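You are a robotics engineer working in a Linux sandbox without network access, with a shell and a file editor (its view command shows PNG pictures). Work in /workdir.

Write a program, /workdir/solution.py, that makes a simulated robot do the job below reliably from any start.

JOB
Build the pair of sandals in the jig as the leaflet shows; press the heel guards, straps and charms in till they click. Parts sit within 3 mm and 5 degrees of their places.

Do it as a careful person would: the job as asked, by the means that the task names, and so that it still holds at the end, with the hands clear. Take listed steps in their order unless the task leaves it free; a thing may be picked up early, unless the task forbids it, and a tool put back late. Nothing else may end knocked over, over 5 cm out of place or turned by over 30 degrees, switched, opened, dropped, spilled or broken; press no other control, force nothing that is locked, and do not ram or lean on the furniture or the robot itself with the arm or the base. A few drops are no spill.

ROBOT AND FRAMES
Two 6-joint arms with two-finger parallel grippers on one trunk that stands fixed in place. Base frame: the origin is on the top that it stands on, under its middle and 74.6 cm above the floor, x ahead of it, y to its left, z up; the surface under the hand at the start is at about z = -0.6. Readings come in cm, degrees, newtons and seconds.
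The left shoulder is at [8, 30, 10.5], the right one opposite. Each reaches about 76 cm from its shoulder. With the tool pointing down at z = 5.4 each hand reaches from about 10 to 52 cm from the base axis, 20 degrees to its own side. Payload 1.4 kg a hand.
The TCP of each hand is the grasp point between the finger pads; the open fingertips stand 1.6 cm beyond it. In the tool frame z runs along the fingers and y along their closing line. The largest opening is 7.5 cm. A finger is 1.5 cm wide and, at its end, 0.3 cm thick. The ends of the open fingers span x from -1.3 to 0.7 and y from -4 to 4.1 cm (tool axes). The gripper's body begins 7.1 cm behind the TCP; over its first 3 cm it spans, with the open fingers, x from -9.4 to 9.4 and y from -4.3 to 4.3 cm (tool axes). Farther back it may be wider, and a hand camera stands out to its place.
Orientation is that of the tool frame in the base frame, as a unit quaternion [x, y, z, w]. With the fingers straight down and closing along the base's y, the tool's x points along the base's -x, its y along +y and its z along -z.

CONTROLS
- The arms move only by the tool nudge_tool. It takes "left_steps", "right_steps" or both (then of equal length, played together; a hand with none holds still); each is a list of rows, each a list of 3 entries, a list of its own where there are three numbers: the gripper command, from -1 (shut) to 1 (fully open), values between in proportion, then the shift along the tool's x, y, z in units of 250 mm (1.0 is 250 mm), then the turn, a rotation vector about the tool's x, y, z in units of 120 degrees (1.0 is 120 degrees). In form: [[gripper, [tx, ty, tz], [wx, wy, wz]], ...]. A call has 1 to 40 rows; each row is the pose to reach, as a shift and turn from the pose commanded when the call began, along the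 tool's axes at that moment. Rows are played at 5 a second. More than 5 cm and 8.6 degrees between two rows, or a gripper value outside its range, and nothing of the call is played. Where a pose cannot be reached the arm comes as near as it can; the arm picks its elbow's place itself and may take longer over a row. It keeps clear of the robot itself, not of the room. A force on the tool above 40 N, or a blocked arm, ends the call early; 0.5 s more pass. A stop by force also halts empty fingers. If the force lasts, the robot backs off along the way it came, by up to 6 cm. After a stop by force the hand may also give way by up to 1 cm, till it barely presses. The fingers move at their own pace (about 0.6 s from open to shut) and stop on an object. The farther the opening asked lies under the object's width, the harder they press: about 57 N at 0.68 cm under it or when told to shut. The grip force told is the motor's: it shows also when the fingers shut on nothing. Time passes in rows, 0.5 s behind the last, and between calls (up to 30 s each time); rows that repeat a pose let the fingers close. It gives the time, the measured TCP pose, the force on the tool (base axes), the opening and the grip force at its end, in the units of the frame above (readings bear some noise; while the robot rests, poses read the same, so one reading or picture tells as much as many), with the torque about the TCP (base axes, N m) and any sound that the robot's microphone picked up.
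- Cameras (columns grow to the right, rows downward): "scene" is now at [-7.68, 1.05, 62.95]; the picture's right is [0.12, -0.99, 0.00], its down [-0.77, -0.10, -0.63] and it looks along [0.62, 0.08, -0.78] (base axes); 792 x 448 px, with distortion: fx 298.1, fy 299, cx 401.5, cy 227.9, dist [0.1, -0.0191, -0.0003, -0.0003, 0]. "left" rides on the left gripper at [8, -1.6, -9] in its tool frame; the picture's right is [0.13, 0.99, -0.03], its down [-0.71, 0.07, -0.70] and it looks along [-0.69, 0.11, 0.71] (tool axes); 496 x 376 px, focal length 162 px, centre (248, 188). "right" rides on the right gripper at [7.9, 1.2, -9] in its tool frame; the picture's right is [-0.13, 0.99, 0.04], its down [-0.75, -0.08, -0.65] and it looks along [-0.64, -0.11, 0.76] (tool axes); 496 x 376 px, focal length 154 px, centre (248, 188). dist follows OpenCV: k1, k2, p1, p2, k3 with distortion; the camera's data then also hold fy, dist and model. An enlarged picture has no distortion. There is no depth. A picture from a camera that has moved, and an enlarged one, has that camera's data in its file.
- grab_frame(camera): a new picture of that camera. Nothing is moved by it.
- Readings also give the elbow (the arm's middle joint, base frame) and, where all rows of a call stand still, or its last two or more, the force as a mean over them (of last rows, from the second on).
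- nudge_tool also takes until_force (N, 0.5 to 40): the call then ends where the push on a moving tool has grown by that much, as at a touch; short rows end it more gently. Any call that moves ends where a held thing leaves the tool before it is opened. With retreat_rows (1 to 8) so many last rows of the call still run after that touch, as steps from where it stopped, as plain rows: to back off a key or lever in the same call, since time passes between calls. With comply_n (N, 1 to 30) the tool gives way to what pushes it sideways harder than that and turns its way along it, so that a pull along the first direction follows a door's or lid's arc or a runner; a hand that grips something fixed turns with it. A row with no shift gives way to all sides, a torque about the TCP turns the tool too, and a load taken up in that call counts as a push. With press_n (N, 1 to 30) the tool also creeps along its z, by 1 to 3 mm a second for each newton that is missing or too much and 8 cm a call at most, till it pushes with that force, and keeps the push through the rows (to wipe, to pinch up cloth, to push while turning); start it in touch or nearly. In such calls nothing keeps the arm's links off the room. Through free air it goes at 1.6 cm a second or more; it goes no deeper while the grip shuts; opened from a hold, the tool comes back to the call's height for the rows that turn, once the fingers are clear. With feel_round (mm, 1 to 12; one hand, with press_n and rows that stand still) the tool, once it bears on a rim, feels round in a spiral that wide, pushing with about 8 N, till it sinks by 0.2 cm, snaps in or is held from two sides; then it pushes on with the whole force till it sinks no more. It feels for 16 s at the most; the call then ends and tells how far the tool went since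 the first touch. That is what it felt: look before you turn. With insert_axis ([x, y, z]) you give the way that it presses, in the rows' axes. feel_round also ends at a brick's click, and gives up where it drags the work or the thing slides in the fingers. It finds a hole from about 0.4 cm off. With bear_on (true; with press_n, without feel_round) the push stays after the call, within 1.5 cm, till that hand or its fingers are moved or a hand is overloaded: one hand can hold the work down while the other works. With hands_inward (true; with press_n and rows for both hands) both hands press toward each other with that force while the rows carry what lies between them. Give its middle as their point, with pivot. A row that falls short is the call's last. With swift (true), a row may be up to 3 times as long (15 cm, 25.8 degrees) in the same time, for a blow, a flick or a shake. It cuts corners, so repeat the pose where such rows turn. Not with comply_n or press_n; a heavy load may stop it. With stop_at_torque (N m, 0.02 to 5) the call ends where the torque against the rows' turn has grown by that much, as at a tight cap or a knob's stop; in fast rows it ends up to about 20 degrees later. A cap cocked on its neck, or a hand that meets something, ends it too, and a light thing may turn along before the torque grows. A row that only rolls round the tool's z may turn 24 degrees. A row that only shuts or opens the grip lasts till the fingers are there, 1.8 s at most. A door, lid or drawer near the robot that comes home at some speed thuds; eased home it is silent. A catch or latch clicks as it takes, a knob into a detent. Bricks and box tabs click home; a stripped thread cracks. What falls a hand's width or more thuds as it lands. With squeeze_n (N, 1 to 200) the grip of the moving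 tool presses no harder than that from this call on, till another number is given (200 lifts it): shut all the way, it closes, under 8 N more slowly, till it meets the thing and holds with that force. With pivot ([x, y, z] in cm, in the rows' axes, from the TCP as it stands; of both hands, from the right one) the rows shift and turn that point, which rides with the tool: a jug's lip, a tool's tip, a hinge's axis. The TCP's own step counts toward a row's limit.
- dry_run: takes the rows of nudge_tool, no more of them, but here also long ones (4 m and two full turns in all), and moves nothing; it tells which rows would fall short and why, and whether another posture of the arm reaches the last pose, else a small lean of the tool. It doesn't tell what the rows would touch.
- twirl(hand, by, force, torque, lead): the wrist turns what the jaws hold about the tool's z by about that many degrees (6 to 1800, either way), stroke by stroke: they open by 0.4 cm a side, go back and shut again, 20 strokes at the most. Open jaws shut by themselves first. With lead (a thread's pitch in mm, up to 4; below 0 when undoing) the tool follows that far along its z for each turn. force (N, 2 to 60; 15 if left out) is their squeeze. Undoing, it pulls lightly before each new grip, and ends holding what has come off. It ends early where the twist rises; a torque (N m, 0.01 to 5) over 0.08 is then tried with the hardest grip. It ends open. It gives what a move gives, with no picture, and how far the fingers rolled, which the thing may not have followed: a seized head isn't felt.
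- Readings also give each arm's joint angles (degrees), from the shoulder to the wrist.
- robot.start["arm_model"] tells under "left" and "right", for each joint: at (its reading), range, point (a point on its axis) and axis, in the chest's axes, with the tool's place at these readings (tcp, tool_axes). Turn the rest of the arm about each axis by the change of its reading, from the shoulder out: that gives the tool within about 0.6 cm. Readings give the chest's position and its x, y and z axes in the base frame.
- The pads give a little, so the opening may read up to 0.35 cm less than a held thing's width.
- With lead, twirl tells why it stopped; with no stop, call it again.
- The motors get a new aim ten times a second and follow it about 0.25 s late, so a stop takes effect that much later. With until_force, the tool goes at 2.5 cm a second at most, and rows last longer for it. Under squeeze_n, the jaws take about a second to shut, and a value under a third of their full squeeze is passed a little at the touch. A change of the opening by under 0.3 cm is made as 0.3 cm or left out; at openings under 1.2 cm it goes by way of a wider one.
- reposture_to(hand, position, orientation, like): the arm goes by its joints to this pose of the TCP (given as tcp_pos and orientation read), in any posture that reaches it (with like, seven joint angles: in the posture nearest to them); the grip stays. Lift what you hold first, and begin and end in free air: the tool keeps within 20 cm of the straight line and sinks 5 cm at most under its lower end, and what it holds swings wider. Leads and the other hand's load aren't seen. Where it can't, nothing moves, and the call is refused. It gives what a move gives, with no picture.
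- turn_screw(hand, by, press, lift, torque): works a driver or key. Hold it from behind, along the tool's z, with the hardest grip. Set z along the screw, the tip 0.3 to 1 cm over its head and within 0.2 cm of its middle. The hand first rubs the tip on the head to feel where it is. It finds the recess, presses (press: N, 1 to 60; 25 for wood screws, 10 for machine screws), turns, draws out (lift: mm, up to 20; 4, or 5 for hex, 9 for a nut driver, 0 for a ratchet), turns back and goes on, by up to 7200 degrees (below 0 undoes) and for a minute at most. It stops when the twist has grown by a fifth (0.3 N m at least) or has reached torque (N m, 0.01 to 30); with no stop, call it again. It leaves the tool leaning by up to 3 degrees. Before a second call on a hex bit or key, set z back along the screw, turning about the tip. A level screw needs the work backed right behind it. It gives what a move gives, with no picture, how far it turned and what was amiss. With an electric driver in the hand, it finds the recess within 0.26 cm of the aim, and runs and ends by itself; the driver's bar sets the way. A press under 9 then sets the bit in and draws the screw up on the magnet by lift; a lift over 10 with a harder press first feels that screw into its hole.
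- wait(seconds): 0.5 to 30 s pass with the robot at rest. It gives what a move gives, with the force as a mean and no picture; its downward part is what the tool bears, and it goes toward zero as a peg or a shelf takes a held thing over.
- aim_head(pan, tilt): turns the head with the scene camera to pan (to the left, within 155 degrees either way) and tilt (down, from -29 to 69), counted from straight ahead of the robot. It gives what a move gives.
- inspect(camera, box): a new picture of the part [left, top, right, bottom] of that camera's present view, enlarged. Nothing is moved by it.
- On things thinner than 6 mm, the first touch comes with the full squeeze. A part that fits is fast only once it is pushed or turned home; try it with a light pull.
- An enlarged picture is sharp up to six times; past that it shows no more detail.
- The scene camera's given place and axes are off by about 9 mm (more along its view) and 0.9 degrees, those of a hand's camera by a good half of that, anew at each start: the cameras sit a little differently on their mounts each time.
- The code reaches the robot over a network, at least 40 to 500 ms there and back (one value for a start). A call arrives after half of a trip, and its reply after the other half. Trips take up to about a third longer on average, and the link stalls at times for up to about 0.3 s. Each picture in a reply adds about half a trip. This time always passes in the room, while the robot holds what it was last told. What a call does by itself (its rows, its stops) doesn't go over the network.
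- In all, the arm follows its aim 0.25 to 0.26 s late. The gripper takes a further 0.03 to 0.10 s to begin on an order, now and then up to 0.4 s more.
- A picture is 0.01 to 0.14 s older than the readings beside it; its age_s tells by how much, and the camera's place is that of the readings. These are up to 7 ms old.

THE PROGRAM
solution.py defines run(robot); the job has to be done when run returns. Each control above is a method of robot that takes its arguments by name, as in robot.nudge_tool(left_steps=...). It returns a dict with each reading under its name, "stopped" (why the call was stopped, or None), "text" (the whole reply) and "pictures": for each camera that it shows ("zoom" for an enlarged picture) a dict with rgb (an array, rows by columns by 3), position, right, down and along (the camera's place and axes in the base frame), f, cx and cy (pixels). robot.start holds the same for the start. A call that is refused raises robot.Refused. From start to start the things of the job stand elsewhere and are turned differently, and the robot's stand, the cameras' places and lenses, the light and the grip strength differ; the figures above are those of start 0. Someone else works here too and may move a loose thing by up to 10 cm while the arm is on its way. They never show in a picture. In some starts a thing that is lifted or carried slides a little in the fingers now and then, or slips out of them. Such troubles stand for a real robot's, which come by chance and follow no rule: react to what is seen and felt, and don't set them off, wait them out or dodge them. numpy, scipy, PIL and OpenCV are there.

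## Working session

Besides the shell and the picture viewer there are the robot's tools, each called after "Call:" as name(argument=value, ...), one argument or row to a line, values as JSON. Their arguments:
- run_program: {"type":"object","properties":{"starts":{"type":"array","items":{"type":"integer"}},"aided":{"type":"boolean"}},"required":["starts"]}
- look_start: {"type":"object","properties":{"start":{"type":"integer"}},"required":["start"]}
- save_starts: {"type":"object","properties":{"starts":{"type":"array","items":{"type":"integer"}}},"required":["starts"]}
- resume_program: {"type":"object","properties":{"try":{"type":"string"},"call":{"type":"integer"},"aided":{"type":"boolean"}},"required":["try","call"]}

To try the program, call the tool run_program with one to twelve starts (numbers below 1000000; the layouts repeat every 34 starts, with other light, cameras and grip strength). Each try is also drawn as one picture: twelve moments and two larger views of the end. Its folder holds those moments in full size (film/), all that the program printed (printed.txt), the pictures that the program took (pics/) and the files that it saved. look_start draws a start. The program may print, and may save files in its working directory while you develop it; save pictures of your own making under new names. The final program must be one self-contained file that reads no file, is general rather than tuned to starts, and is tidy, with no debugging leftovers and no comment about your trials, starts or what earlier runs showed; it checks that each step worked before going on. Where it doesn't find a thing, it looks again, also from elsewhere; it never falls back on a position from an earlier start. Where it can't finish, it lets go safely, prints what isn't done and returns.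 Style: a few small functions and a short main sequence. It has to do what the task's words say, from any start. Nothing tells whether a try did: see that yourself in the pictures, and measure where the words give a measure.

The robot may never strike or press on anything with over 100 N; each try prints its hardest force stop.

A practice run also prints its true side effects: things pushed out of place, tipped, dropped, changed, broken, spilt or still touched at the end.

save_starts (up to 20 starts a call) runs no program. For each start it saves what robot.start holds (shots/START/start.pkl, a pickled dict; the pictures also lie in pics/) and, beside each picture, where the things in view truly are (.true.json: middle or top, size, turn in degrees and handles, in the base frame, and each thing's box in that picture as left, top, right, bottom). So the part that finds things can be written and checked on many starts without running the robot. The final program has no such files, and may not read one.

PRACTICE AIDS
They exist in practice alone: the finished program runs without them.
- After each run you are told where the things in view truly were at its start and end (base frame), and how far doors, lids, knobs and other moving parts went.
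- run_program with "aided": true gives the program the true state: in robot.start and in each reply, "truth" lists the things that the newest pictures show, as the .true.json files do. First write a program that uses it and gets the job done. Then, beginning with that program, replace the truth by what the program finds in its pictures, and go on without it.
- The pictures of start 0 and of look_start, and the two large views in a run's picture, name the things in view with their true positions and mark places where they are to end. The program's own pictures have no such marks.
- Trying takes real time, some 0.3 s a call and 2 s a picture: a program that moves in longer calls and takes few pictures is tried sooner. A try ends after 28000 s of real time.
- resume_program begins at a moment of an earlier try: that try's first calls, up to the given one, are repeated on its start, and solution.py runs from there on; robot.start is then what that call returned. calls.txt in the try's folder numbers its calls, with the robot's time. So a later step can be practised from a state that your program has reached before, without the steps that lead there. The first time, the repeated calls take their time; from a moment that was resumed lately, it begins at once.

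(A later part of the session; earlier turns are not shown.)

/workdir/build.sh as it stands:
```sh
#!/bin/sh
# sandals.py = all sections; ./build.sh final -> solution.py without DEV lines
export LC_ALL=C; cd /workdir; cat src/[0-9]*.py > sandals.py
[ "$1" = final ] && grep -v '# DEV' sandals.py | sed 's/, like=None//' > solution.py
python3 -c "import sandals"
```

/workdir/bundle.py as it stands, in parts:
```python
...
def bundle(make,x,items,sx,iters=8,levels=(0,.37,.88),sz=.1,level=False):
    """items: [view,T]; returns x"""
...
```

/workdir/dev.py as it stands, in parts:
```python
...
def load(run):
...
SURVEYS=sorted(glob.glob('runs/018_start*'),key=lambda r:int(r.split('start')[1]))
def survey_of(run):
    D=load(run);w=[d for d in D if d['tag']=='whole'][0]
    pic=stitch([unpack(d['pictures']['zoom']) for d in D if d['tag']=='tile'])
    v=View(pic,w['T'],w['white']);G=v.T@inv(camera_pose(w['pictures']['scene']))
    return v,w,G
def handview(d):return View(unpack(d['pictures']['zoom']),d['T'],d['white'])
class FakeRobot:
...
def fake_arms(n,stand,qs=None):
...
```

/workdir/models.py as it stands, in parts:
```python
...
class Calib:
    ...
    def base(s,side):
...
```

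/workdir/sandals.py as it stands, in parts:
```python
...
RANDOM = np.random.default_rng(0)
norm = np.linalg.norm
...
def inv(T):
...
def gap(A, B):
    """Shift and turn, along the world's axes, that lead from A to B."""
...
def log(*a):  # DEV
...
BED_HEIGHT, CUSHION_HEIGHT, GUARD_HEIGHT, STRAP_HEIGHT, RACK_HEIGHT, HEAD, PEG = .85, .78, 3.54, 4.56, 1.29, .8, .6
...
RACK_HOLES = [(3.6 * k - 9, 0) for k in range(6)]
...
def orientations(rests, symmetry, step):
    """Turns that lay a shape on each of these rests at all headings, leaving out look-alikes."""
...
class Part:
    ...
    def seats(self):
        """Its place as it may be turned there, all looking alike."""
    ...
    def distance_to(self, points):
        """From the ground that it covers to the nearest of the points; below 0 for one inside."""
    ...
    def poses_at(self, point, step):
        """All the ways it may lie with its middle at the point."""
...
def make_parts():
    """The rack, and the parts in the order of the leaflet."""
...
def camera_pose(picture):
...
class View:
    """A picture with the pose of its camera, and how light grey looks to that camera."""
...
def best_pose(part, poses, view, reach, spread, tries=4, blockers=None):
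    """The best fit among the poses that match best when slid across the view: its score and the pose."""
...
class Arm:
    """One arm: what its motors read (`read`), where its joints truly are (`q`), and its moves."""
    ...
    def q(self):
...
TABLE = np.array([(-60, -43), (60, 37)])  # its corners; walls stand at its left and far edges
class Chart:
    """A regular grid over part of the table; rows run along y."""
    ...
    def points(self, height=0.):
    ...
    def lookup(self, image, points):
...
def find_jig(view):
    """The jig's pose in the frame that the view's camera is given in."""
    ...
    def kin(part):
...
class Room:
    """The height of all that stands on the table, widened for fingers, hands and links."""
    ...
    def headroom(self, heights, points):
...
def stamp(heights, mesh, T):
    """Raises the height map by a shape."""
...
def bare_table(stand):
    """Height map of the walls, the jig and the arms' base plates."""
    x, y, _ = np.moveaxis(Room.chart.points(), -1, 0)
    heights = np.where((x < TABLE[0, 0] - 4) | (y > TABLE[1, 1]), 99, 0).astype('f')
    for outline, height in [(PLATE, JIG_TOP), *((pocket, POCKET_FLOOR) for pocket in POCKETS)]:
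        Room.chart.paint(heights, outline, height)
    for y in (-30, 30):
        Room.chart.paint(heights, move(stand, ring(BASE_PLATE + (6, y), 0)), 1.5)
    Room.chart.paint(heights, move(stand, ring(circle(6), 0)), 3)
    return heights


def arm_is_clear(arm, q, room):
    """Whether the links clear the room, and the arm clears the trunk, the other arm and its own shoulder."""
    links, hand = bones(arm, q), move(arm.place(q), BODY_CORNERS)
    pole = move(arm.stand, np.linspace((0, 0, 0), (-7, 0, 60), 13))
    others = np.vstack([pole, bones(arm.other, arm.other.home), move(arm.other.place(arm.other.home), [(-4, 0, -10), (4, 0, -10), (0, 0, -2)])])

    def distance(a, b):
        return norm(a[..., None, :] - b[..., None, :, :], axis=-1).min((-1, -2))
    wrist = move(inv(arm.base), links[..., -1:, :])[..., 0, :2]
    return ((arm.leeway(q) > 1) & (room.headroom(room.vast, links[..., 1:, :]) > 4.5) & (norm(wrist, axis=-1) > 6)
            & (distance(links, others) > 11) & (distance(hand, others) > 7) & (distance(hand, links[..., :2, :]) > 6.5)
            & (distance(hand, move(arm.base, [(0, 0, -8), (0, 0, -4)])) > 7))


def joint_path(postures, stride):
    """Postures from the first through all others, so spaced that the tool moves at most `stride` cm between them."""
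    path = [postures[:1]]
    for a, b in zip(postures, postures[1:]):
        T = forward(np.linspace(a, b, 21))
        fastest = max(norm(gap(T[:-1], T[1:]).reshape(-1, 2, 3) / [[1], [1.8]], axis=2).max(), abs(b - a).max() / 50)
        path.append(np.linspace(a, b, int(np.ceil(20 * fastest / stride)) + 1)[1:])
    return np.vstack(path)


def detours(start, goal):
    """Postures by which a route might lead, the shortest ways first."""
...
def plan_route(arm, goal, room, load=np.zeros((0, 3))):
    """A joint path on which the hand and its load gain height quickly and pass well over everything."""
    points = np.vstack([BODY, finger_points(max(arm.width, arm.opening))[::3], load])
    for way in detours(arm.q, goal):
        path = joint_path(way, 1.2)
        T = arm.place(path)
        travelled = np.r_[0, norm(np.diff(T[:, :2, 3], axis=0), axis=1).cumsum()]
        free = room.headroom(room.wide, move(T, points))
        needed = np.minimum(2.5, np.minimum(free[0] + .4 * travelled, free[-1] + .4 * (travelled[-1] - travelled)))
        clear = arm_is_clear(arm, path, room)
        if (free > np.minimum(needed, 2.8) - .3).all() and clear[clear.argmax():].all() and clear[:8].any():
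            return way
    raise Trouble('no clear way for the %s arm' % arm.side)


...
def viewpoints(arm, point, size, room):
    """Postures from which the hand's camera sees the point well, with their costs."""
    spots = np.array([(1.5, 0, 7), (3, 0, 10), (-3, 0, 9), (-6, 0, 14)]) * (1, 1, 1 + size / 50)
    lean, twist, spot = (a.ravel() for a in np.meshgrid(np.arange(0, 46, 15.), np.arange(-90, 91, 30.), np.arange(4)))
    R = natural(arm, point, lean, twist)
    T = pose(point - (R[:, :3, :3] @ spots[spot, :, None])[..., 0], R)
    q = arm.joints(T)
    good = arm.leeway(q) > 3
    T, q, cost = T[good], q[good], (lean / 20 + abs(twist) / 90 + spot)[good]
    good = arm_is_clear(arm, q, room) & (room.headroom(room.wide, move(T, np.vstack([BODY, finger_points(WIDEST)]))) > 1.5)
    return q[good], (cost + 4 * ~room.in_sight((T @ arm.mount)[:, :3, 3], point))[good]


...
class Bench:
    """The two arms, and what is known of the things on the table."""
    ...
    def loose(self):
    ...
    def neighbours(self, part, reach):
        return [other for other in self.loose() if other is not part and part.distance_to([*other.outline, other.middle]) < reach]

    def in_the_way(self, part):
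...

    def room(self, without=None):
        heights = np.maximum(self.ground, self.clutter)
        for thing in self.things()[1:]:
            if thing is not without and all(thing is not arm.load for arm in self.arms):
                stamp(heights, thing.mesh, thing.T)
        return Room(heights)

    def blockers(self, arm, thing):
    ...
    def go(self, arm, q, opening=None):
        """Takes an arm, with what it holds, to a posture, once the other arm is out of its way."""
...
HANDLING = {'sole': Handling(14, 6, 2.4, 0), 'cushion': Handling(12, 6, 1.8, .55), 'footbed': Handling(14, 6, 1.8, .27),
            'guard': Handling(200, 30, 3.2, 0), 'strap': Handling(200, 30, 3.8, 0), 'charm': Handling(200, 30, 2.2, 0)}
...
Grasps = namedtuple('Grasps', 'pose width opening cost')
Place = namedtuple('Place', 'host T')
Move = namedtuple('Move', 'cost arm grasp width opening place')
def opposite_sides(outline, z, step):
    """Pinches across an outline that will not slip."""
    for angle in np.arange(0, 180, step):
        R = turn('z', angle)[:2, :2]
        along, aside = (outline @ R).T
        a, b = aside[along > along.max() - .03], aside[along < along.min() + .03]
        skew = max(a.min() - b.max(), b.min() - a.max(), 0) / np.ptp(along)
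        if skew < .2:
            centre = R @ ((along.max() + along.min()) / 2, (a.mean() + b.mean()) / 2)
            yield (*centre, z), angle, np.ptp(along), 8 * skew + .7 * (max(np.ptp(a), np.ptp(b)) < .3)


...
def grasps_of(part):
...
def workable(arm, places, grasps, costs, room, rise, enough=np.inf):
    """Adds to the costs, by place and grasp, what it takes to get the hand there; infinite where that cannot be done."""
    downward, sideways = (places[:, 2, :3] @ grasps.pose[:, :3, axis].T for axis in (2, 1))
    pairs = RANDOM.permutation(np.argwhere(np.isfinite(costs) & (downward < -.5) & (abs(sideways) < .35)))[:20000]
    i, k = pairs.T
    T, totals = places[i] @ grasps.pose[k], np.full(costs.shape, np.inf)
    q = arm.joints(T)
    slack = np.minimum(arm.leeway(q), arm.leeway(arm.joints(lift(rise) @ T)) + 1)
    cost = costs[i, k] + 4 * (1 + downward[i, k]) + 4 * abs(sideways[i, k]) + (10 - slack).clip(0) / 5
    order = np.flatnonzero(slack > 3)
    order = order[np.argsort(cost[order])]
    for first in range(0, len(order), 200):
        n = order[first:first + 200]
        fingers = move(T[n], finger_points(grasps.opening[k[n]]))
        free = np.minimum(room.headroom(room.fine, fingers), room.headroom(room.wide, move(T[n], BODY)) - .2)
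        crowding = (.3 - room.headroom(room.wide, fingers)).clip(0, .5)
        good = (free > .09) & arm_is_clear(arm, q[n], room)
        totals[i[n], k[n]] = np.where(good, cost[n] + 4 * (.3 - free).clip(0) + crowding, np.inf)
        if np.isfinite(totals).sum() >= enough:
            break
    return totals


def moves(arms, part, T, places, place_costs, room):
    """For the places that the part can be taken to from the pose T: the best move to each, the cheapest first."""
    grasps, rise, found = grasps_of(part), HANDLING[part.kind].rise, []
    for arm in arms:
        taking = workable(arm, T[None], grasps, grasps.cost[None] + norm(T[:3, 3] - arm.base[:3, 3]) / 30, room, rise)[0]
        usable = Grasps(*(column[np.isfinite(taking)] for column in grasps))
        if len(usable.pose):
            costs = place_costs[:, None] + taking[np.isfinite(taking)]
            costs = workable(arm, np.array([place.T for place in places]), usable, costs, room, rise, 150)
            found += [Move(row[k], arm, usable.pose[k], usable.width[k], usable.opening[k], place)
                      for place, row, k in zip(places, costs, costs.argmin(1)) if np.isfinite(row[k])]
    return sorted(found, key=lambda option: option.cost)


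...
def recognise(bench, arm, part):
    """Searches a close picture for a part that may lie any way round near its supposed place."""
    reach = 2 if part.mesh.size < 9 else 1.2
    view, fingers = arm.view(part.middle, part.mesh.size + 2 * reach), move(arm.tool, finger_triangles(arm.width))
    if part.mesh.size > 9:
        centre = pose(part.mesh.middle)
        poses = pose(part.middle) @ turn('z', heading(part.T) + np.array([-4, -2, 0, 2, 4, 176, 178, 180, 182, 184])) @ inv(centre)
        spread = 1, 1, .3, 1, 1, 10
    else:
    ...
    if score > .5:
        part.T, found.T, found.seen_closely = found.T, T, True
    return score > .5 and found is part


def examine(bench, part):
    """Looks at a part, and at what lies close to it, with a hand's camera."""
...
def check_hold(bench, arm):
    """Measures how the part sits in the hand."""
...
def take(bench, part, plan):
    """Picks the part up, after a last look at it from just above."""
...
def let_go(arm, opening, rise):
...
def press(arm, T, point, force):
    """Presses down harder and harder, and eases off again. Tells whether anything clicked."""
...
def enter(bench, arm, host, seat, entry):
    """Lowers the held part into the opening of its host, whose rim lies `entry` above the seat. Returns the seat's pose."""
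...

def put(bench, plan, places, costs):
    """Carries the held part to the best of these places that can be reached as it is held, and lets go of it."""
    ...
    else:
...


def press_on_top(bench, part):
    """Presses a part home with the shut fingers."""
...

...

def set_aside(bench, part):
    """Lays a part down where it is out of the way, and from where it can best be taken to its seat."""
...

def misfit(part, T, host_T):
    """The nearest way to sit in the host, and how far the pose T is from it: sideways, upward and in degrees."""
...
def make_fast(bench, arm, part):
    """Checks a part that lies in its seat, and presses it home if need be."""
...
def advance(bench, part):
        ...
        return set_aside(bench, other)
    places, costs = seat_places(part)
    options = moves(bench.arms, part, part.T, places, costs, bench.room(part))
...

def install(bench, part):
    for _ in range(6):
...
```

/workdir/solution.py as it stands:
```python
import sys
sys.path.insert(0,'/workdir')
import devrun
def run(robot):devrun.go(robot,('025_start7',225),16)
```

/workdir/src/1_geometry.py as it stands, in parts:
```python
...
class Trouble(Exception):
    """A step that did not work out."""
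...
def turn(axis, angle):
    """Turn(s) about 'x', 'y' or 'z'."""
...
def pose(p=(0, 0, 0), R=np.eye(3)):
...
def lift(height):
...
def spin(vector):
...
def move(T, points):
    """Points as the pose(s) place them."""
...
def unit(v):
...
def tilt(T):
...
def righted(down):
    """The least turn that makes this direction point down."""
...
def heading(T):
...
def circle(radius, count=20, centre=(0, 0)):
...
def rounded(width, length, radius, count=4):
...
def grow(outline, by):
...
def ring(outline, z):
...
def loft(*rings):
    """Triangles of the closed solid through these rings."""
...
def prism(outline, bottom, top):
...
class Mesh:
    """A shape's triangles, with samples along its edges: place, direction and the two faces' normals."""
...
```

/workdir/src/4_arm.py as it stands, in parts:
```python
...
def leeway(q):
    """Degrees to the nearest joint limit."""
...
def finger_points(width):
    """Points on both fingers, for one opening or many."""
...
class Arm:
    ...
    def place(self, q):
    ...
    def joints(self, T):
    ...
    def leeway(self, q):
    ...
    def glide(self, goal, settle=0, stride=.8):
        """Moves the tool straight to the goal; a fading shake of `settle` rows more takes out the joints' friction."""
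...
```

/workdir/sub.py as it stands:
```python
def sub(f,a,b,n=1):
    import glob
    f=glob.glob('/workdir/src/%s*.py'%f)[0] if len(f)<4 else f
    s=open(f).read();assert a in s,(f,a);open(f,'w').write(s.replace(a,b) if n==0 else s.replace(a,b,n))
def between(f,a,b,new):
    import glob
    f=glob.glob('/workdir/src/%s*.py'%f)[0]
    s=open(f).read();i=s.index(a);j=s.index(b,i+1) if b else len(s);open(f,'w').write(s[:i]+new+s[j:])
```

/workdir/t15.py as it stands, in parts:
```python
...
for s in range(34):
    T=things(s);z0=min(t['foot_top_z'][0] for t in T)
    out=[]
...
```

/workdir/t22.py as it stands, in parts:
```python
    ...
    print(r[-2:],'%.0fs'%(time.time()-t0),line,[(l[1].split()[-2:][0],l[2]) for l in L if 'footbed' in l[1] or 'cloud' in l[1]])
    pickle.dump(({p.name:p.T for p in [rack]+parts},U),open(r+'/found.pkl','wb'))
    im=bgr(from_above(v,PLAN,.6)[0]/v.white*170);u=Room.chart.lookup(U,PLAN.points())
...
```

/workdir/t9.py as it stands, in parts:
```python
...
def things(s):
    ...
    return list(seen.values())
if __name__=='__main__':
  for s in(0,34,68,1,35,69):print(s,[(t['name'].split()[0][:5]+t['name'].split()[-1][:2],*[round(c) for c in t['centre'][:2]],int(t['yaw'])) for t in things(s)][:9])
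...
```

```bash
cd /workdir && export OPENBLAS_NUM_THREADS=1; cat > kin.py <<'E'
"""offline kinematic run of the whole planner: python3 kin.py layouts... [-v]"""
from dev import *
import sys,sandals,os
from t9 import things
S=sandals;LOG=[]
S.log=lambda *a:LOG.append(' '.join(str(round(float(x),1) if isinstance(x,(float,np.floating)) else x) for x in a))
S.print=lambda *a:0
def play(s,c,**k):s.read=s.command=np.array(c[-1]);s.reply=dict(s.reply,text='click');s.width=s.opening if not s.load else s.width
def grip(s,o,q=200):s.opening=o;s.width=o or sys._getframe(1).f_locals.get('plan',Move(*[0]*6)).width
def sync(s):s.command=s.read
Arm.play,Arm.grip,Arm.synchronise=play,grip,sync
S.refit=lambda b,a,t,sp,guess=None,*r,**k:(t.T if guess is None else guess,1.)
def recognise(b,a,p):p.seen_closely=True;return True
S.recognise=recognise
def find(s,p):raise Trouble('LOST '+p.name)
Bench.find=find
def layout(n):
    f='/tmp/layout%d.pkl'%n
    real=sorted(glob.glob('/workdir/layouts/%d.pkl'%n))
    if real:return pickle.load(open(real[0],'rb'))
    if os.path.exists(f):return pickle.load(open(f,'rb'))
    rack,parts=make_parts();r='runs/018_start%d'%n;R=np.random.default_rng(n)
    if os.path.exists(r):stand=[d for d in load(r) if d['tag']=='whole'][0]['stand'];F,U=pickle.load(open(r+'/found.pkl','rb'))
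    else:
        pic=FakeRobot(n).start['pictures']['scene'];T,sc=find_jig(View(pic,camera_pose(pic)));stand=inv(T)
        U=((Room.chart.points()[...,1]>25)*10).astype('f');F={'rack':pose((0,14.5,0))}
    tr=things(n);z0=min(t['foot_top_z'][0] for t in tr);H=bare_table(stand);stamp(H,rack.mesh,F['rack'])
    for p in sorted(parts,key=lambda p:-p.mesh.size):
        key=[k for k in p.name.split() if not(p.kind=='cushion' and k in('left','right'))];m=[t for t in tr if all(k in t['name'] for k in key)]
        if F.get(p.name) is None:
            if m:t=m[0];tr.remove(t);at=move(stand,t['centre']);yaw=t['yaw']+heading(stand);rest=min(p.rests,key=lambda d:abs(tilt(righted(d))-t['tilt']))
            else:
                free=ndimage.distance_transform_edt(H==0)*.2
                while 1:
                    at=move(stand,(R.uniform(12,50),R.uniform(-45,45),0))
                    if Room.chart.lookup(free,at)>1.5 and at[1]<20:break
                yaw=R.uniform(0,360);rest=p.rests[R.integers(len(p.rests))]
            T=pose(at)@turn('z',yaw)@righted(rest)@pose(-p.mesh.middle);pts=move(T,p.mesh.points)
            F[p.name]=lift(-pts[:,2].min()+(Room.chart.lookup(H,pts).max() if p.kind=='charm' else 0))@T
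        stamp(H,p.mesh,F[p.name])
    pickle.dump((stand,F,U),open(f,'wb'));return stand,F,U
def bench(n):
    stand,F,U=layout(n);b=Bench.__new__(Bench);b.stand=stand;b.arms=fake_arms(n,stand);b.rack,b.parts=make_parts();b.jig=b.parts[0].host;b.ground=bare_table(stand);b.clutter=U;b.active=b.arms[1]
    for a in b.arms:a.home=a.q
    for p in [b.rack]+b.parts:p.T=F[p.name]
    return b
if __name__=='__main__':
    for n in [int(a) for a in sys.argv[1:] if a[0]!='-']:
        b=bench(n);t0=time.time();out=[];total=0
        for p in b.parts:
            LOG.clear()
            try:install(b,p)
            except Trouble as e:
                out.append('FAIL %s: %s'%(p.name,{l.split(p.name,1)[1][1:].replace(p.name,'it') for l in LOG if 'TROUBLE' in l}));p.T=p.seats[0];p.placed=True
                for a in b.arms:a.load=None
            else:out+=list({'(%s)'%l[8:] for l in LOG if 'TROUBLE' in l})
            total+=sum(l.startswith((' aside',' direct',' drag')) for l in LOG)
            if '-v' in sys.argv:print('\n'.join(l for l in LOG if l.startswith((' aside',' direct',' drag','TROUBLE'))))
        print(n,'%.0fs'%(time.time()-t0),total,'moves',*out,flush=True)
E
timeout 280 python3 kin.py 7 -v
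```

```text
 aside left sole left 4.3 None [-44.94  -0.49   2.09] tilt 0.0 tool 6.4 6.0
 direct left sole left 1.4 tool 0.0 0.0 width 6.6 7.5
 aside right sole right 4.7 None [47.44 -7.99  2.09] tilt 0.0 tool 6.6 6.0
 direct right sole right 1.4 tool 0.0 0.0 width 6.6 7.5
 direct left round cushion right 3.2 tool 0.7 0.0 width 2.9 4.0
TROUBLE left round cushion no clear way for the right arm
 direct left round cushion right 3.2 tool 0.7 0.0 width 2.9 4.0
TROUBLE left round cushion no clear way for the right arm
 direct left round cushion right 3.2 tool 0.7 0.0 width 2.9 4.0
TROUBLE left round cushion no clear way for the right arm
 direct left round cushion right 3.2 tool 0.7 0.0 width 2.9 4.0
TROUBLE left round cushion no clear way for the right arm
 direct left round cushion right 3.2 tool 0.7 0.0 width 2.9 4.0
TROUBLE left round cushion no clear way for the right arm
 direct left round cushion right 3.2 tool 0.7 0.0 width 2.9 4.0
TROUBLE left round cushion no clear way for the right arm
TROUBLE left square cushion no hand gets at the left square cushion
TROUBLE left square cushion no hand gets at the left square cushion
TROUBLE left square cushion no hand gets at the left square cushion
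TROUBLE left square cushion no hand gets at the left square cushion
TROUBLE left square cushion no hand gets at the left square cushion
TROUBLE left square cushion no hand gets at the left square cushion
 direct right round cushion right 3.7 tool 1.4 0.0 width 3.0 4.1
TROUBLE right square cushion no hand gets at the right square cushion
TROUBLE right square cushion no hand gets at the right square cushion
TROUBLE right square cushion no hand gets at the right square cushion
TROUBLE right square cushion no hand gets at the right square cushion
TROUBLE right square cushion no hand gets at the right square cushion
TROUBLE right square cushion no hand gets at the right square cushion
 direct left footbed left 3.0 tool 0.9 0.0 width 4.9 6.0
TROUBLE left footbed no clear way for the left arm
 direct left footbed left 3.0 tool 0.9 0.0 width 4.9 6.0
TROUBLE left footbed no clear way for the left arm
 direct left footbed left 3.0 tool 0.9 0.0 width 4.9 6.0
TROUBLE left footbed no clear way for the left arm
 direct left footbed left 3.0 tool 0.9 0.0 width 4.9 6.0
TROUBLE left footbed no clear way for the left arm
 direct left footbed left 3.0 tool 0.9 0.0 width 4.9 6.0
TROUBLE left footbed no clear way for the left arm
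 direct left footbed left 3.0 tool 0.9 0.0 width 4.9 6.0
TROUBLE left footbed no clear way for the left arm
 aside white cloud charm right 14.2 None [17.55 -5.5   0.42] tilt 60.3 tool 0.9 29.7
 direct right footbed right 2.6 tool 5.8 6.0 width 4.9 6.0
 aside orange heel guard right 6.4 None [  8.22 -19.25   0.  ] tilt 0.0 tool 47.8 42.0
 direct orange heel guard right 1.2 tool 12.0 12.0 width 0.3 1.4
 aside teal heel guard left 10.9 None [  2.54 -18.72   2.47] tilt 90.0 tool 2.8 6.7
 aside teal heel guard right 11.5 None [  2.54 -18.72   2.47] tilt 90.0 tool 6.7 6.7
 aside teal heel guard right 11.5 None [  2.54 -18.72   2.47] tilt 90.0 tool 6.7 6.7
 aside teal heel guard right 11.5 None [  2.54 -18.72   2.47] tilt 90.0 tool 6.7 6.7
 aside teal heel guard right 11.5 None [  2.54 -18.72   2.47] tilt 90.0 tool 6.7 6.7
 aside teal heel guard right 11.5 None [  2.54 -18.72   2.47] tilt 90.0 tool 6.7 6.7
 direct orange strap left 1.0 tool 0.5 0.0 width 5.8 6.9
 direct teal strap right 2.6 tool 24.0 24.0 width 5.8 6.9
 aside white cloud charm right 11.6 None [  2.5  -20.45   0.42] tilt 60.3 tool 0.5 0.5
 aside white cloud charm left 11.6 None [  2.5  -20.45   0.42] tilt 60.3 tool 0.5 0.5
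 aside white cloud charm left 11.6 None [  2.5  -20.45   0.42] tilt 60.3 tool 0.5 0.5
 aside white cloud charm left 11.6 None [  2.5  -20.45   0.42] tilt 60.3 tool 0.5 0.5
 aside white cloud charm right 11.6 None [  2.5  -20.45   0.42] tilt 60.3 tool 0.5 0.5
 aside white cloud charm right 11.7 None [  2.5  -20.45   0.42] tilt 60.3 tool 0.5 0.5
 direct blue ball charm left 2.0 tool 1.0 0.0 width 1.6 2.7
 direct yellow star charm left 2.5 tool 5.0 6.0 width 1.6 2.7
 direct green diamond charm left 2.8 tool 12.4 12.0 width 1.3 2.4
 aside red heart charm left 12.4 None [  2.5  -20.55   0.51] tilt 47.1 tool 42.6 0.9
 direct red heart charm right 5.0 tool 0.9 48.0 width 1.6 2.7
 direct purple flower charm right 4.0 tool 18.7 18.0 width 1.5 2.6
7 56s 41 moves FAIL left round cushion: {'no clear way for the right arm'} FAIL left square cushion: {'no hand gets at the it'} FAIL right square cushion: {'no hand gets at the it'} FAIL left footbed: {'no clear way for the left arm'} FAIL teal heel guard: set() FAIL white cloud charm: set()
```

```bash
cd /workdir && export OPENBLAS_NUM_THREADS=1; cat > t33.py <<'E'
from kin import *
b=bench(7)
for p in b.parts:print(p.name,round(move(p.T,p.mesh.hull)[:,2].min(),2),round(tilt(p.T),1),end='; ')
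for p in b.parts[:2]:p.T=p.seats[0];p.placed=True
pr=S.plan_route
def f(arm,goal,room,load=np.zeros((0,3))):
    try:return pr(arm,goal,room,load)
    except Trouble:
        print(arm.q,goal,len(load),arm_is_clear(arm,np.array([arm.q,goal]),room))
        points = np.vstack([BODY, finger_points(max(arm.width, arm.opening))[::3], load])
        for way in list(detours(arm.q,goal))[10:40:10]:
            path=joint_path(way,1.2);print(room.headroom(room.wide, move(arm.place(path), points)))
        sys.exit()
S.plan_route=f
install(b,b.parts[2])
E
python3 t33.py
```

```text
left sole 0.04 0.6; right sole -0.02 0.6; left round cushion -0.03 0.7; left square cushion -0.47 0.4; right round cushion -0.08 1.4; right square cushion -0.69 1.3; left footbed -0.27 0.9; right footbed -0.0 0.3; orange heel guard -0.1 89.8; teal heel guard -0.04 90.5; orange strap -0.09 0.5; teal strap -0.05 0.9; white cloud charm 0.86 89.2; blue ball charm -0.14 1.0; yellow star charm -0.01 1.1; green diamond charm -0.11 0.5; red heart charm 0.06 90.6; purple flower charm 0.25 0.7; [  2.45  -5.81 121.96  63.85  -0.    -0.  ] [  0.46  -7.12 132.66  53.74   0.08   8.39] 0 [ True False]
[ 6.2   7.26  8.33  9.41 10.48 11.56 12.64 11.56 10.49  9.41  8.34  7.28  6.22  5.18  4.14  3.13  2.13]
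[6.2  6.8  7.39 8.   8.6  9.21 8.82 8.41 7.98 7.54 7.1  6.66 6.07 5.48 4.9  4.33 3.76 3.21 2.66 2.13]
[ 6.2   6.8   7.39  8.    8.6   9.21  9.82 10.44 11.05 11.66 12.27 12.89 13.49 12.54 11.59 10.62  9.64  8.65  7.67  6.71  5.75  4.82  3.9   3.    2.13]
```

```bash
cd /workdir && export OPENBLAS_NUM_THREADS=1; python3 - <<'E'
from sub import *
# margins
sub('6_','def arm_is_clear(arm, q, room):','def arm_is_clear(arm, q, room, margin=.7):')
between('6_',"    return ((arm.leeway(q) > 1) & (room","def joint_path",'''    spare = [arm.leeway(q) - 1, room.headroom(room.vast, links[..., 1:, :]) - 4, norm(wrist, axis=-1) - 5.5, distance(links, others) - 10.5,
             distance(hand, others) - 6.5, distance(hand, links[..., :2, :]) - 6, distance(hand, move(arm.base, [(0, 0, -8), (0, 0, -4)])) - 6.3]
    return np.min(spare, 0) > margin


''')
sub('6_',"clear = arm_is_clear(arm, path, room)","clear = arm_is_clear(arm, path, room, 0)")
sub('8_',"""    q = arm.joints(T)
    slack = np.minimum(arm.leeway(q), arm.leeway(arm.joints(lift(rise) @ T)) + 1)""","""    q = arm.joints(np.array([T, lift(rise) @ T]))
    slack = arm.leeway(q).min(0)""")
sub('8_',"""        good = (free > .09) & arm_is_clear(arm, q[n], room)
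""","""        good = free > .09
        good[good] = arm_is_clear(arm, q[:, n[good]], room).all(0)
""")
sub('8_',"if skew < .2:","if skew < .4:")
sub('8_',"Place = namedtuple('Place', 'host T')","Place = namedtuple('Place', 'host T cost lean', defaults=(0, 0))")
between('8_','def moves(',None,'''def leaning(T, axis, lean):
    """The pose, tipped about one of its own axes."""
    return T @ pose(R=spin(np.multiply.outer(lean, axis)))


def ways_to_take(arm, part, T, room):
    grasps = grasps_of(part)
    costs = workable(arm, T[None], grasps, grasps.cost[None] + norm(T[:3, 3] - arm.base[:3, 3]) / 30, room, HANDLING[part.kind].rise)[0]
    return Grasps(*(column[np.isfinite(costs)] for column in grasps._replace(cost=costs)))


def moves(arms, part, T, places, room):
    """For the places that the part can be taken to from the pose T: the best move to each, the cheapest first."""
    _, poses, place_costs, leans = map(np.array, zip(*places))
    found = []
    for arm in arms:
        grasps = ways_to_take(arm, part, T, room)
        if len(grasps.pose):
            costs = workable(arm, leaning(poses, (1., 0, 0), leans), grasps, place_costs[:, None] + grasps.cost, room, HANDLING[part.kind].rise, 400)
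            found += [Move(row[k], arm, grasps.pose[k], grasps.width[k], grasps.opening[k], place)
                      for place, row, k in zip(places, costs, costs.argmin(1)) if np.isfinite(row[k])]
    return sorted(found, key=lambda option: option.cost)


def seat_places(part):
    seats = part.seats[np.abs(tilt(part.seats) - 90 * (part.kind == 'guard')) < 135]
    return [Place(part.host, lift(HANDLING[part.kind].short) @ T) for T in seats]


def awkwardness(part, poses):
    """How far these poses are turned from the part's seat."""
    between = inv(part.seat @ part.symmetry)[:, None] @ poses
    turned = np.degrees(np.arccos(((np.trace(between[..., :3, :3], axis1=-2, axis2=-1) - 1) / 2).clip(-1, 1)))
    return (tilt(between) / 15 + turned / 90).min(0)


def table_places(part, arms, room):
    """Free places on the table, in front of the robot, where the part may be laid down."""
    spots = Chart(TABLE[0] + 10, (TABLE[1, 0] - 10, 20), 4).points().reshape(-1, 3) + (*RANDOM.uniform(-2, 2, 2), 0)
    clearance = Room.chart.lookup(ndimage.distance_transform_edt(room.fine == 0), spots) * Room.chart.step
    reach = np.min([abs(norm((spots - arm.base[:3, 3])[:, :2], axis=1) - 32) for arm in arms], 0)
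    costs = reach / 8 + norm(spots, axis=1) / 25 + (11 - clearance).clip(0) / 3
    good = np.flatnonzero((clearance > 3) & (move(inv(arms[0].stand), spots)[:, 0] > 14))
    chosen = good[np.argsort(costs[good] + RANDOM.uniform(0, 1, len(good)))[:20]]
    turns = orientations(part.rests, part.symmetry[:1], 30) @ pose(-part.mesh.middle)
    turns[:, 2, 3] -= move(turns, part.mesh.hull)[..., 2].min(1)
    poses = (pose(spots[chosen])[:, None] @ turns).reshape(-1, 4, 4)
    samples = part.mesh.points[::len(part.mesh.points) // 60] - part.mesh.middle
    footprint = part.mesh.middle + np.vstack([samples * .4, samples + .5 * unit(samples)])
    free = Room.chart.lookup(room.wide, move(poses, footprint)).max(1) == 0
    costs = np.repeat(costs[chosen], len(turns)) + awkwardness(part, poses) + RANDOM.uniform(2, 3, len(poses))
    return [Place(None, T, cost) for T, cost in zip(poses[free], costs[free])]


def rack_places(part, rack, others):
    """The rack's free holes; a peg may also go in a little askew."""
    holes = [hole for hole in move(rack.T, ring(RACK_HOLES, RACK_HEIGHT)) if all(other.distance_to([hole]) > 1.3 for other in others)]
    poses = [pose(hole) @ turn('z', angle) for hole, angle in itertools.product(holes, range(0, 360, 15))]
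    return [Place(rack, T, awkwardness(part, T)[0] + abs(lean) / 6 + RANDOM.uniform(), lean) for T in poses for lean in (0, -6, 6)]


def resting_places(bench, part, room):
    places = table_places(part, bench.arms, room)
    if part.kind == 'charm' and bench.rack.T is not None:
        places += rack_places(part, bench.rack, [other for other in bench.loose() if other is not part])
    return places


def first_move(bench, part, T, room, count):
    """The first of so many moves that take the part from the pose T to its seat, if there are such."""
    places = resting_places(bench, part, room) if count > 1 else seat_places(part)
    for option in moves(bench.arms, part, T, places, room)[:6]:
        if count == 1 or first_move(bench, part, option.place.T, room, count - 1):
            return option
''')
between('9_','def put(','def press_on_top','''def put(bench, plan):
    """Carries the held part to its place, as squarely as the hand can hold it there, and lets go of it."""
    arm, part, (host, T, *_) = plan.arm, plan.arm.load, plan.place
    handling, leans = HANDLING[part.kind], np.arange(-12., 13, 2)
    held = Grasps(arm.grasp[None], None, np.array([arm.width + .4]), None)
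    poses = leaning(T, arm.grasp[:3, 1], leans)
    costs = workable(arm, lift(.15) @ poses, held, abs(leans)[:, None], bench.room(), handling.rise - .5)[:, 0]
    lean = leans[np.minimum(costs, 99 + abs(leans)).argmin()] * (len(part.rests) > 1)
    log(' put', part.name, host and host.name, costs.min(), 'lean', lean, 'grasp off', gap(np.eye(4), inv(plan.grasp) @ arm.grasp))  # DEV
    entry = 0 if host is None else part.entry
    T = lift(-handling.short * (host is part.host)) @ T
    target = leaning(T, arm.grasp[:3, 1], lean)
    bench.go(arm, arm.joints(lift(min(handling.rise, entry + 1.5)) @ target @ arm.grasp))
    if host is None:
        check_hold(bench, arm)
        arm.glide(lift(-.1 - move(target, part.mesh.hull)[:, 2].min()) @ target @ arm.grasp, 8, .4)
    else:
        target = enter(bench, arm, host, inv(host.T) @ target, entry)
        goal = lift(handling.short and entry - .45) @ target @ arm.grasp
        arm.glide(goal, 3, .3)
        if host is part.host and not handling.short:
            force = handling.force if tilt(goal) > 155 else 6
            part.clicked = press(arm, goal, move(target, (*part.mesh.middle[:2], 0)), force)
    let_go(arm, max(plan.opening, arm.width + .6), handling.rise)
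    part.T = T
    return arm


''')
between('9_','def set_aside','def misfit','''def carry(bench, part, plan):
    log(' direct' if plan.place.host is part.host else ' aside', part.name, plan.arm.side, plan.cost, plan.place.host and plan.place.host.kind, plan.place.T[:2, 3], 'tilt', tilt(part.T), tilt(plan.place.T), 'tool', 180 - tilt(part.T @ plan.grasp), 180 - tilt(plan.place.T @ plan.grasp), 'lean', plan.place.lean, 'w', plan.width, plan.opening)  # DEV
    take(bench, part, plan)
    arm = put(bench, plan)
    if plan.place.host is part.host:
        make_fast(bench, arm, part)


def set_aside(bench, part):
    """Lays a part down where it is out of the way; if no hand gets at it, the nearest neighbour goes first."""
    for one in [part, *bench.neighbours(part, 5)]:
        room = bench.room(one)
        for plan in moves(bench.arms, one, one.T, resting_places(bench, one, room), room)[:1]:
            return carry(bench, one, plan)
    raise Trouble('no hand gets at the %s' % part.name)


''')
between('9_',"    places, costs = seat_places(part)",'def install','''    for count in 1, 2, 3:
        plan = first_move(bench, part, part.T, bench.room(part), count)
        if plan and plan.place.host is bench.rack and not bench.rack.seen_closely:
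            return examine(bench, bench.rack)
        if plan:
            return carry(bench, part, plan)
    set_aside(bench, part)


''')
sub('7_',"""        return [other for other in self.loose() if other is not part and part.distance_to([*other.outline, other.middle]) < reach]
""","""        distances = {other: part.distance_to([*other.outline, other.middle]) for other in self.loose() if other is not part}
        return [other for other in sorted(distances, key=distances.get) if distances[other] < reach]

    def at_rest(self, part, T):
        \"\"\"The pose, freed of small errors in tilt and height.\"\"\"
        rests = np.concatenate(part.symmetry[:, :3, :3] @ np.transpose(part.rests), 1).T @ T[:3, :3].T
        if rests[:, 2].min() > -.995:
            return T
        middle = pose(move(T, part.mesh.middle))
        T = middle @ righted(rests[rests[:, 2].argmin()]) @ inv(middle) @ T
        points = move(T, part.mesh.points)
        drops = points[:, 2].min() - Room.chart.lookup(self.heights(part), points)
        drop = drops[abs(drops).argmin()]
        return lift(-drop * (drop < .5)) @ T
""")
sub('7_',"""    def room(self, without=None):
""","""    def heights(self, without=None):
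""")
sub('7_',"""        return Room(heights)
""","""        return heights

    def room(self, without=None):
        return Room(self.heights(without))
""")
sub('9_',"part.T, found.T, found.seen_closely = found.T, T, True","part.T, found.T = found.T, T\n        found.T, found.seen_closely = bench.at_rest(found, T), True")
sub('kin.py',"    return b\n","    for p in sorted([b.rack]+b.parts,key=lambda p:-p.mesh.size):p.T=b.at_rest(p,p.T)\n    return b\n")
E
./build.sh; timeout 280 python3 kin.py 7 -v | grep -v direct; (timeout 500 python3 kin.py 0 1 2 3 4 5 6 8 9 10 11 12 13 14 15 16 > o1 2>&1 &  timeout 500 python3 kin.py $(seq 17 33) > o2 2>&1; wait); cat o1 o2
```

```text
 aside left sole left 5.7 None [-47.12  -3.12] tilt 0.0 0.0 tool 0.0 0.0 lean 0 w 6.6 7.5
 aside right sole right 6.2 None [40.66 -5.77] tilt 0.0 0.0 tool 6.0 6.0 lean 0 w 6.6 7.5
 aside white cloud charm right 13.6 None [46.48 -7.77] tilt 90.0 60.3 tool 0.4 29.7 lean 0 w 1.8 2.9
 aside orange heel guard right 8.8 None [26.57 -3.3 ] tilt 90.0 0.0 tool 42.4 48.0 lean 0 w 4.9 6.0
 aside teal heel guard right 13.2 None [22.41 -5.85] tilt 90.0 90.0 tool 9.0 9.0 lean 0 w 4.9 6.0
 aside teal heel guard right 8.7 None [26.31 -3.08] tilt 90.0 0.0 tool 42.4 48.0 lean 0 w 4.9 6.0
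 aside white cloud charm right 7.6 rack [ 3.36 18.47] tilt 60.3 0.0 tool 12.3 48.0 lean 0 w 1.8 2.9
 aside red heart charm left 13.1 None [-26.28  -0.74] tilt 90.0 47.1 tool 42.0 0.9 lean 0 w 1.6 2.7
7 19s 26 moves
0 18s 19 moves FAIL right footbed: {'no hand gets at the it'} FAIL orange heel guard: {'no hand gets at the it'} FAIL teal heel guard: {'no hand gets at the it'} FAIL teal strap: {'no hand gets at the it'}
1 23s 19 moves FAIL right footbed: {'no hand gets at the red heart charm'} FAIL teal heel guard: {'no hand gets at the it'} FAIL red heart charm: {'no hand gets at the it'}
2 24s 20 moves FAIL orange heel guard: {'no hand gets at the it'} FAIL teal heel guard: {'no hand gets at the it'} FAIL yellow star charm: {'no hand gets at the it'}
3 22s 25 moves FAIL left footbed: {'no hand gets at the it'} FAIL white cloud charm: {'no hand gets at the it'}
4 61s 21 moves FAIL right round cushion: {'no hand gets at the it'} FAIL right square cushion: {'no hand gets at the it'} FAIL orange heel guard: {'no hand gets at the it'} FAIL teal heel guard: {'no hand gets at the it'} FAIL white cloud charm: {'no hand gets at the it'} FAIL green diamond charm: set()
5 22s 24 moves FAIL right sole: {'no hand gets at the it'} FAIL left round cushion: {'no hand gets at the it'} FAIL teal heel guard: {'no hand gets at the it'}
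6 118s 29 moves FAIL orange heel guard: {'no hand gets at the it'} FAIL teal heel guard: {'no hand gets at the it'} FAIL green diamond charm: set() FAIL red heart charm: set()
8 126s 26 moves FAIL left round cushion: {'no hand gets at the it'} FAIL orange heel guard: {'no hand gets at the it'} FAIL teal heel guard: {'no hand gets at the it'} FAIL teal strap: {'no hand gets at the it'} FAIL red heart charm: set()
17 21s 24 moves FAIL white cloud charm: {'no hand gets at the it'}
18 38s 2 moves FAIL left sole: {'no hand gets at the red heart charm'} FAIL right sole: {'no hand gets at the red heart charm'} FAIL left round cushion: {'no hand gets at the red heart charm'} FAIL left square cushion: {'no hand gets at the red heart charm'} FAIL right round cushion: {'no hand gets at the red heart charm'} FAIL right square cushion: {'no hand gets at the red heart charm'} FAIL left footbed: {'no hand gets at the red heart charm'} FAIL right footbed: {'no hand gets at the red heart charm'} FAIL orange heel guard: {'no hand gets at the red heart charm'} FAIL teal heel guard: {'the it is not where it was seen', 'LOST it'} FAIL orange strap: {'no hand gets at the red heart charm'} FAIL teal strap: {'no hand gets at the red heart charm'} FAIL white cloud charm: {'no hand gets at the red heart charm'} FAIL blue ball charm: {'no hand gets at the red heart charm'} FAIL yellow star charm: {'no hand gets at the red heart charm'} FAIL green diamond charm: {'no hand gets at the red heart charm'} FAIL red heart charm: {'no hand gets at the it'}
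19 14s 21 moves FAIL orange heel guard: {'no hand gets at the it'} FAIL teal heel guard: {'no hand gets at the it'}
20 26s 23 moves FAIL left square cushion: {'no hand gets at the it'} FAIL white cloud charm: {'no hand gets at the it'}
21 77s 22 moves FAIL right round cushion: {'no hand gets at the it'} FAIL orange heel guard: {'no hand gets at the it'} FAIL teal heel guard: {'no hand gets at the it'} FAIL orange strap: {'no hand gets at the it'} FAIL green diamond charm: set()
22 108s 24 moves FAIL left square cushion: {'no hand gets at the it'} FAIL right round cushion: {'no hand gets at the it'} FAIL orange heel guard: {'no hand gets at the it'} FAIL teal heel guard: {'no hand gets at the it'} FAIL green diamond charm: set()
23 85s 21 moves FAIL left round cushion: {'no hand gets at the it'} FAIL left square cushion: {'no hand gets at the it'} FAIL orange heel guard: {'no hand gets at the it'} FAIL teal heel guard: {'no hand gets at the it'} FAIL blue ball charm: set() FAIL green diamond charm: {'no hand gets at the it'}
24 17s 24 moves FAIL white cloud charm: {'no hand gets at the it'}
25 20s 20 moves FAIL orange heel guard: {'no hand gets at the it'} FAIL teal heel guard: {'no hand gets at the it'} FAIL green diamond charm: {'no hand gets at the it'}
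```

```bash
cd /workdir && python3 - <<'E'
from sub import *
sub('devrun.py',"    else:\n","""        for p in bench.things()[1:]:p.T=p.host.T@misfit(p,p.T,p.host.T)[0] if p.placed else bench.at_rest(p,p.T)
    else:
""")
E
```

```text
(no output)
```

Call:
resume_program(
  try="025_start7",
  call=225,
)

```text
start 7: the program ran to its end; ended at 646 s after 89 calls; force stops 0; side effects: none; picture: runs/027_start7/film.png
truly, at the start (base frame, cm): left-foot sandal sole middle [29.0, 44.7, 0.3], turned 100.0 degrees; round heel cushion middle [23.6, -0.7, -0.4], turned 90.0 degrees; square toe cushion middle [17.6, 22.0, -0.4], turned -73.0 degrees; left-foot footbed middle [20.5, 35.2, -0.3], turned -113.0 degrees; right-foot sandal sole middle [38.3, -39.3, 0.3], turned 128.0 degrees; round heel cushion middle [21.3, -27.7, -0.4], turned 146.0 degrees; square toe cushion middle [25.6, -15.0, -0.4], turned -42.0 degrees; right-foot footbed middle [38.4, -20.1, -0.3], turned -78.0 degrees; orange heel guard middle [14.5, -5.2, 0.3], turned -178.0 degrees; orange sandal strap middle [32.0, 24.3, 1.6], turned 178.0 degrees; yellow star charm middle [18.6, 17.5, 0.0], turned -152.0 degrees; blue ball charm middle [24.0, 20.9, 0.0], turned 92.0 degrees; white cloud charm middle [42.0, -18.4, 0.7], turned -133.0 degrees; teal heel guard middle [19.0, 10.6, 0.3], turned -50.0 degrees; teal sandal strap middle [52.1, -23.1, 1.6], turned -21.0 degrees; purple flower charm middle [46.2, -11.2, 0.0], turned -169.0 degrees
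truly, at the end (base frame, cm): left-foot sandal sole middle [35.4, 10.4, 0.7], turned -85.0 degrees; round heel cushion middle [30.1, 9.9, 0.8], turned 126.0 degrees; square toe cushion middle [17.6, 22.0, -0.4], turned -73.0 degrees; left-foot footbed middle [20.5, 35.2, -0.3], turned -113.0 degrees; right-foot sandal sole middle [36.2, 0.4, 0.7], turned -86.0 degrees; round heel cushion middle [21.3, -27.7, -0.4], turned 146.0 degrees; square toe cushion middle [38.7, 10.7, 0.8], turned 95.0 degrees; right-foot footbed middle [38.4, -20.1, -0.3], turned -78.0 degrees; orange heel guard middle [14.5, -5.2, 0.3], turned -178.0 degrees; orange sandal strap middle [32.0, 24.3, 1.6], turned 178.0 degrees; yellow star charm middle [18.6, 17.5, 0.0], turned -152.0 degrees; blue ball charm middle [24.0, 20.9, 0.0], turned 92.0 degrees; white cloud charm middle [42.0, -18.4, 0.7], turned -133.0 degrees; teal heel guard middle [8.8, 12.4, 0.3], turned -10.0 degrees; teal sandal strap middle [52.1, -23.1, 1.6], turned -21.0 degrees; purple flower charm middle [46.2, -11.2, 0.0], turned -169.0 degrees
left square cushion: the left square cushion does not go into the left sole
left square cushion: no hand gets at the left square cushion
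left square cushion: no hand gets at the left square cushion
left square cushion: no hand gets at the left square cushion
left square cushion: no hand gets at the left square cushion
left square cushion: no hand gets at the left square cushion
gave up the left square cushion could not be fitted
```

```bash
cd /workdir && ./L 027_start7 "TROUB" | head -50
```

```text
225 == left round real 0 cpu 1
227 rec left round 1.01 [.03 .02 -.17 .57 .3 12.61] tilt .64 low -.19
227 direct left round left 3.71 sole [-5. -5.42] tilt .0 .0 tool .0 .0 lean 0 w 2.95 4.05
232 refit left round .71 [.04 .12 -.06 .33 -.02 -1.16]
235 gripped left round width 2.85 of 2.95 force 10.1 [.01 -.01 -. -.01 -. -.09]
237 refit left round .61 [.05 -.05 -.09 -1.77 -.44 .09]
237 put left round left sole .36 lean .0 grasp off [-.1 -.04 -.19 -.01 1.76 -.21]
240 refit left round .59 [-.1 .06 .17 2.17 2.32 .31]
241 refit left sole .71 [.03 .11 .05 .29 -.49 .78]
246 depth .36 [.03 .01 -.36 .19 .07 .07]
250 refit left sole .72 [-.06 .06 -.01 .02 -.51 1.13]
251 refit left round .72 [.01 -.01 .08 -1.27 -.29 1.6]
251 misfit left round .72 .01 .08 1.3 clicked False [.01 -.01 .08 -1.27 -.29 1.6]
251 == left square real 36 cpu 2
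254 rec left square .91 [.04 .05 -.4 -1.04 -.32 -.09] tilt 1.09 low -.43
254 direct left square left 3.63 sole [-5. 3.18] tilt .0 .0 tool .0 .0 lean 0 w 3.87 4.97
259 refit left square .66 [-.02 -.2 -.58 .57 .07 .44]
263 gripped left square width 3.68 of 3.87 force 9.5 [.04 .03 .15 -. -.11 .05]
265 refit left square .58 [.05 -.02 . .7 -1.63 1.1]
265 put left square left sole inf lean .0 grasp off [.01 -. .15 1.62 -.58 1.08]
269 refit left square .54 [-.05 -.08 .1 -2.13 -2.47 -2.08]
270 refit left sole .69 [-.07 -. -.13 -.23 -.27 .83]
272 depth .1 [.06 .19 -.1 .55 -.5 -.03]
273 depth .1 [-.06 .17 -.1 .97 -.22 .17]
274 depth .11 [-.02 .05 -.11 .62 .11 .13]
276 refit left square .62 [-. -. .02 .43 .01 .12]
277 refit left sole .63 [-.12 -.04 -.15 -.31 -.26 .86]
281 depth .11 [.13 .06 -.11 .15 -.43 .15]
282 depth .11 [.05 .09 -.11 .66 -.02 .25]
283 depth .13 [.12 -.09 -.13 .32 .23 .27]
285 refit left square .62 [-. -.01 .02 .09 -.09 .16]
286 refit left sole .63 [-.04 -.04 -.12 -.08 -.39 .96]
290 depth .13 [-.02 -.02 -.13 .25 -.31 -.01]
291 depth .12 [-.06 .12 -.12 .46 .05 .18]
292 depth .14 [-.02 -.01 -.13 .52 -.22 .17]
294 refit left square .62 [-. . . .09 -.12 .11]
295 refit left sole .62 [-.17 .02 -.15 -.23 -.27 1.03]
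298 depth .12 [.02 .11 -.11 .22 -.5 -.16]
299 depth .09 [.11 .07 -.09 .58 -.47 .17]
300 depth .11 [.09 .06 -.11 .37 -.62 -.13]
305 rec left square .93 [.09 .24 -1.24 7.02 1.76 .37] tilt 7.08 low .28
307 rec left square .93 [.01 .05 -.06 .34 1.06 .46] tilt 7.6 low .2
309 rec left square .94 [-.01 .01 .06 -.32 -.55 -.32] tilt 7.17 low .28
311 rec left square .94 [.04 -.05 .01 3.9 -21.85 178.61] tilt 7.0 low .3
313 rec left square .91 [-.05 .01 .12 9.64 -.4 -.51] tilt 16.56 low .18
313 GAVE UP the left square could not be fitted
```

```bash
cd /workdir && python3 snaps.py 3 027_start7 259 269 305
```

```text
(no output)
```

View /workdir/v/a.png

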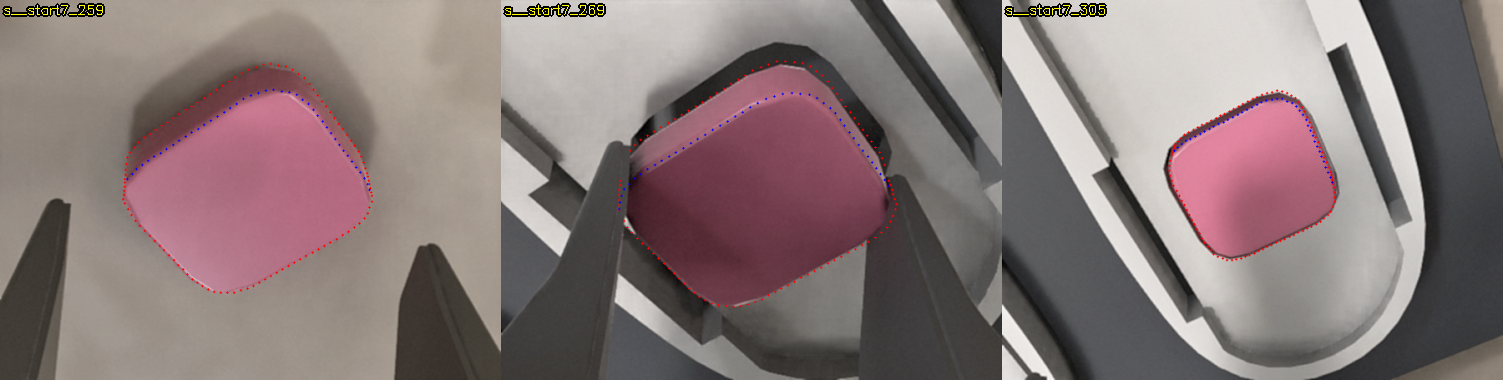

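```bash
cd /workdir && export OPENBLAS_NUM_THREADS=1; cat > t34.py <<'E'
from snaps import *
from bundle import bundle
import os
np.set_printoptions(precision=3)
if not os.path.exists('/tmp/close.pkl'):
    I={}
    for r in SURVEYS:
        for d in load(r):
            if d['tag']!='hand':continue
            name,pt=d['note'];p=[p for p in parts if all(k in p.name for k in name.replace('heel cushion','').replace('toe','').replace('sandal','').split())]
            if not p or p[0].mesh.size>7:continue
            p=p[0];v=handview(d);s,T=best_pose(p,p.poses_at(pt,12),v,2,(1,1,1,8,8,15),5);v.blurs={}
            if s>.6:I.setdefault(p.name.replace('teal','orange'),[]).append([v,T])
    pickle.dump(I,open('/tmp/close.pkl','wb'))
I=pickle.load(open('/tmp/close.pkl','rb'))
for k in I:print(k,len(I[k]),np.sort([move(T,P[k].mesh.hull)[:,2].min() for v,T in I[k]]).round(2))
def cush(o,H,b,like):return Mesh([loft(ring(grow(o,-b),0),ring(o,b),ring(o,H-b),ring(grow(o,-b),H))] if b else [prism(o,0,H)],.1,like=like)
for name,f,x in (('left square cushion',lambda x,l:cush(rounded(*x[:3]),x[3],0,l),[3.38,2.98,.8,.78]),('left round cushion',lambda x,l:cush(circle(x[0],24),x[1],0,l),[1.475,.78])):
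    for _ in range(2):x=bundle(f,x,I[name],np.full(len(x),.1),levels=(0,),sz=.03,level=True)
    print(x)
E
time python3 t34.py | cut -c1-200
```

```text
Traceback (most recent call last):
  File "/workdir/t34.py", line 10, in <module>
    name,pt=d['note'];p=[p for p in parts if all(k in p.name for k in name.replace('heel cushion','').replace('toe','').replace('sandal','').split())]
    ^^^^^^^
ValueError: not enough values to unpack (expected 2, got 0)

real	0m0.653s
user	0m0.557s
sys	0m0.071s
```

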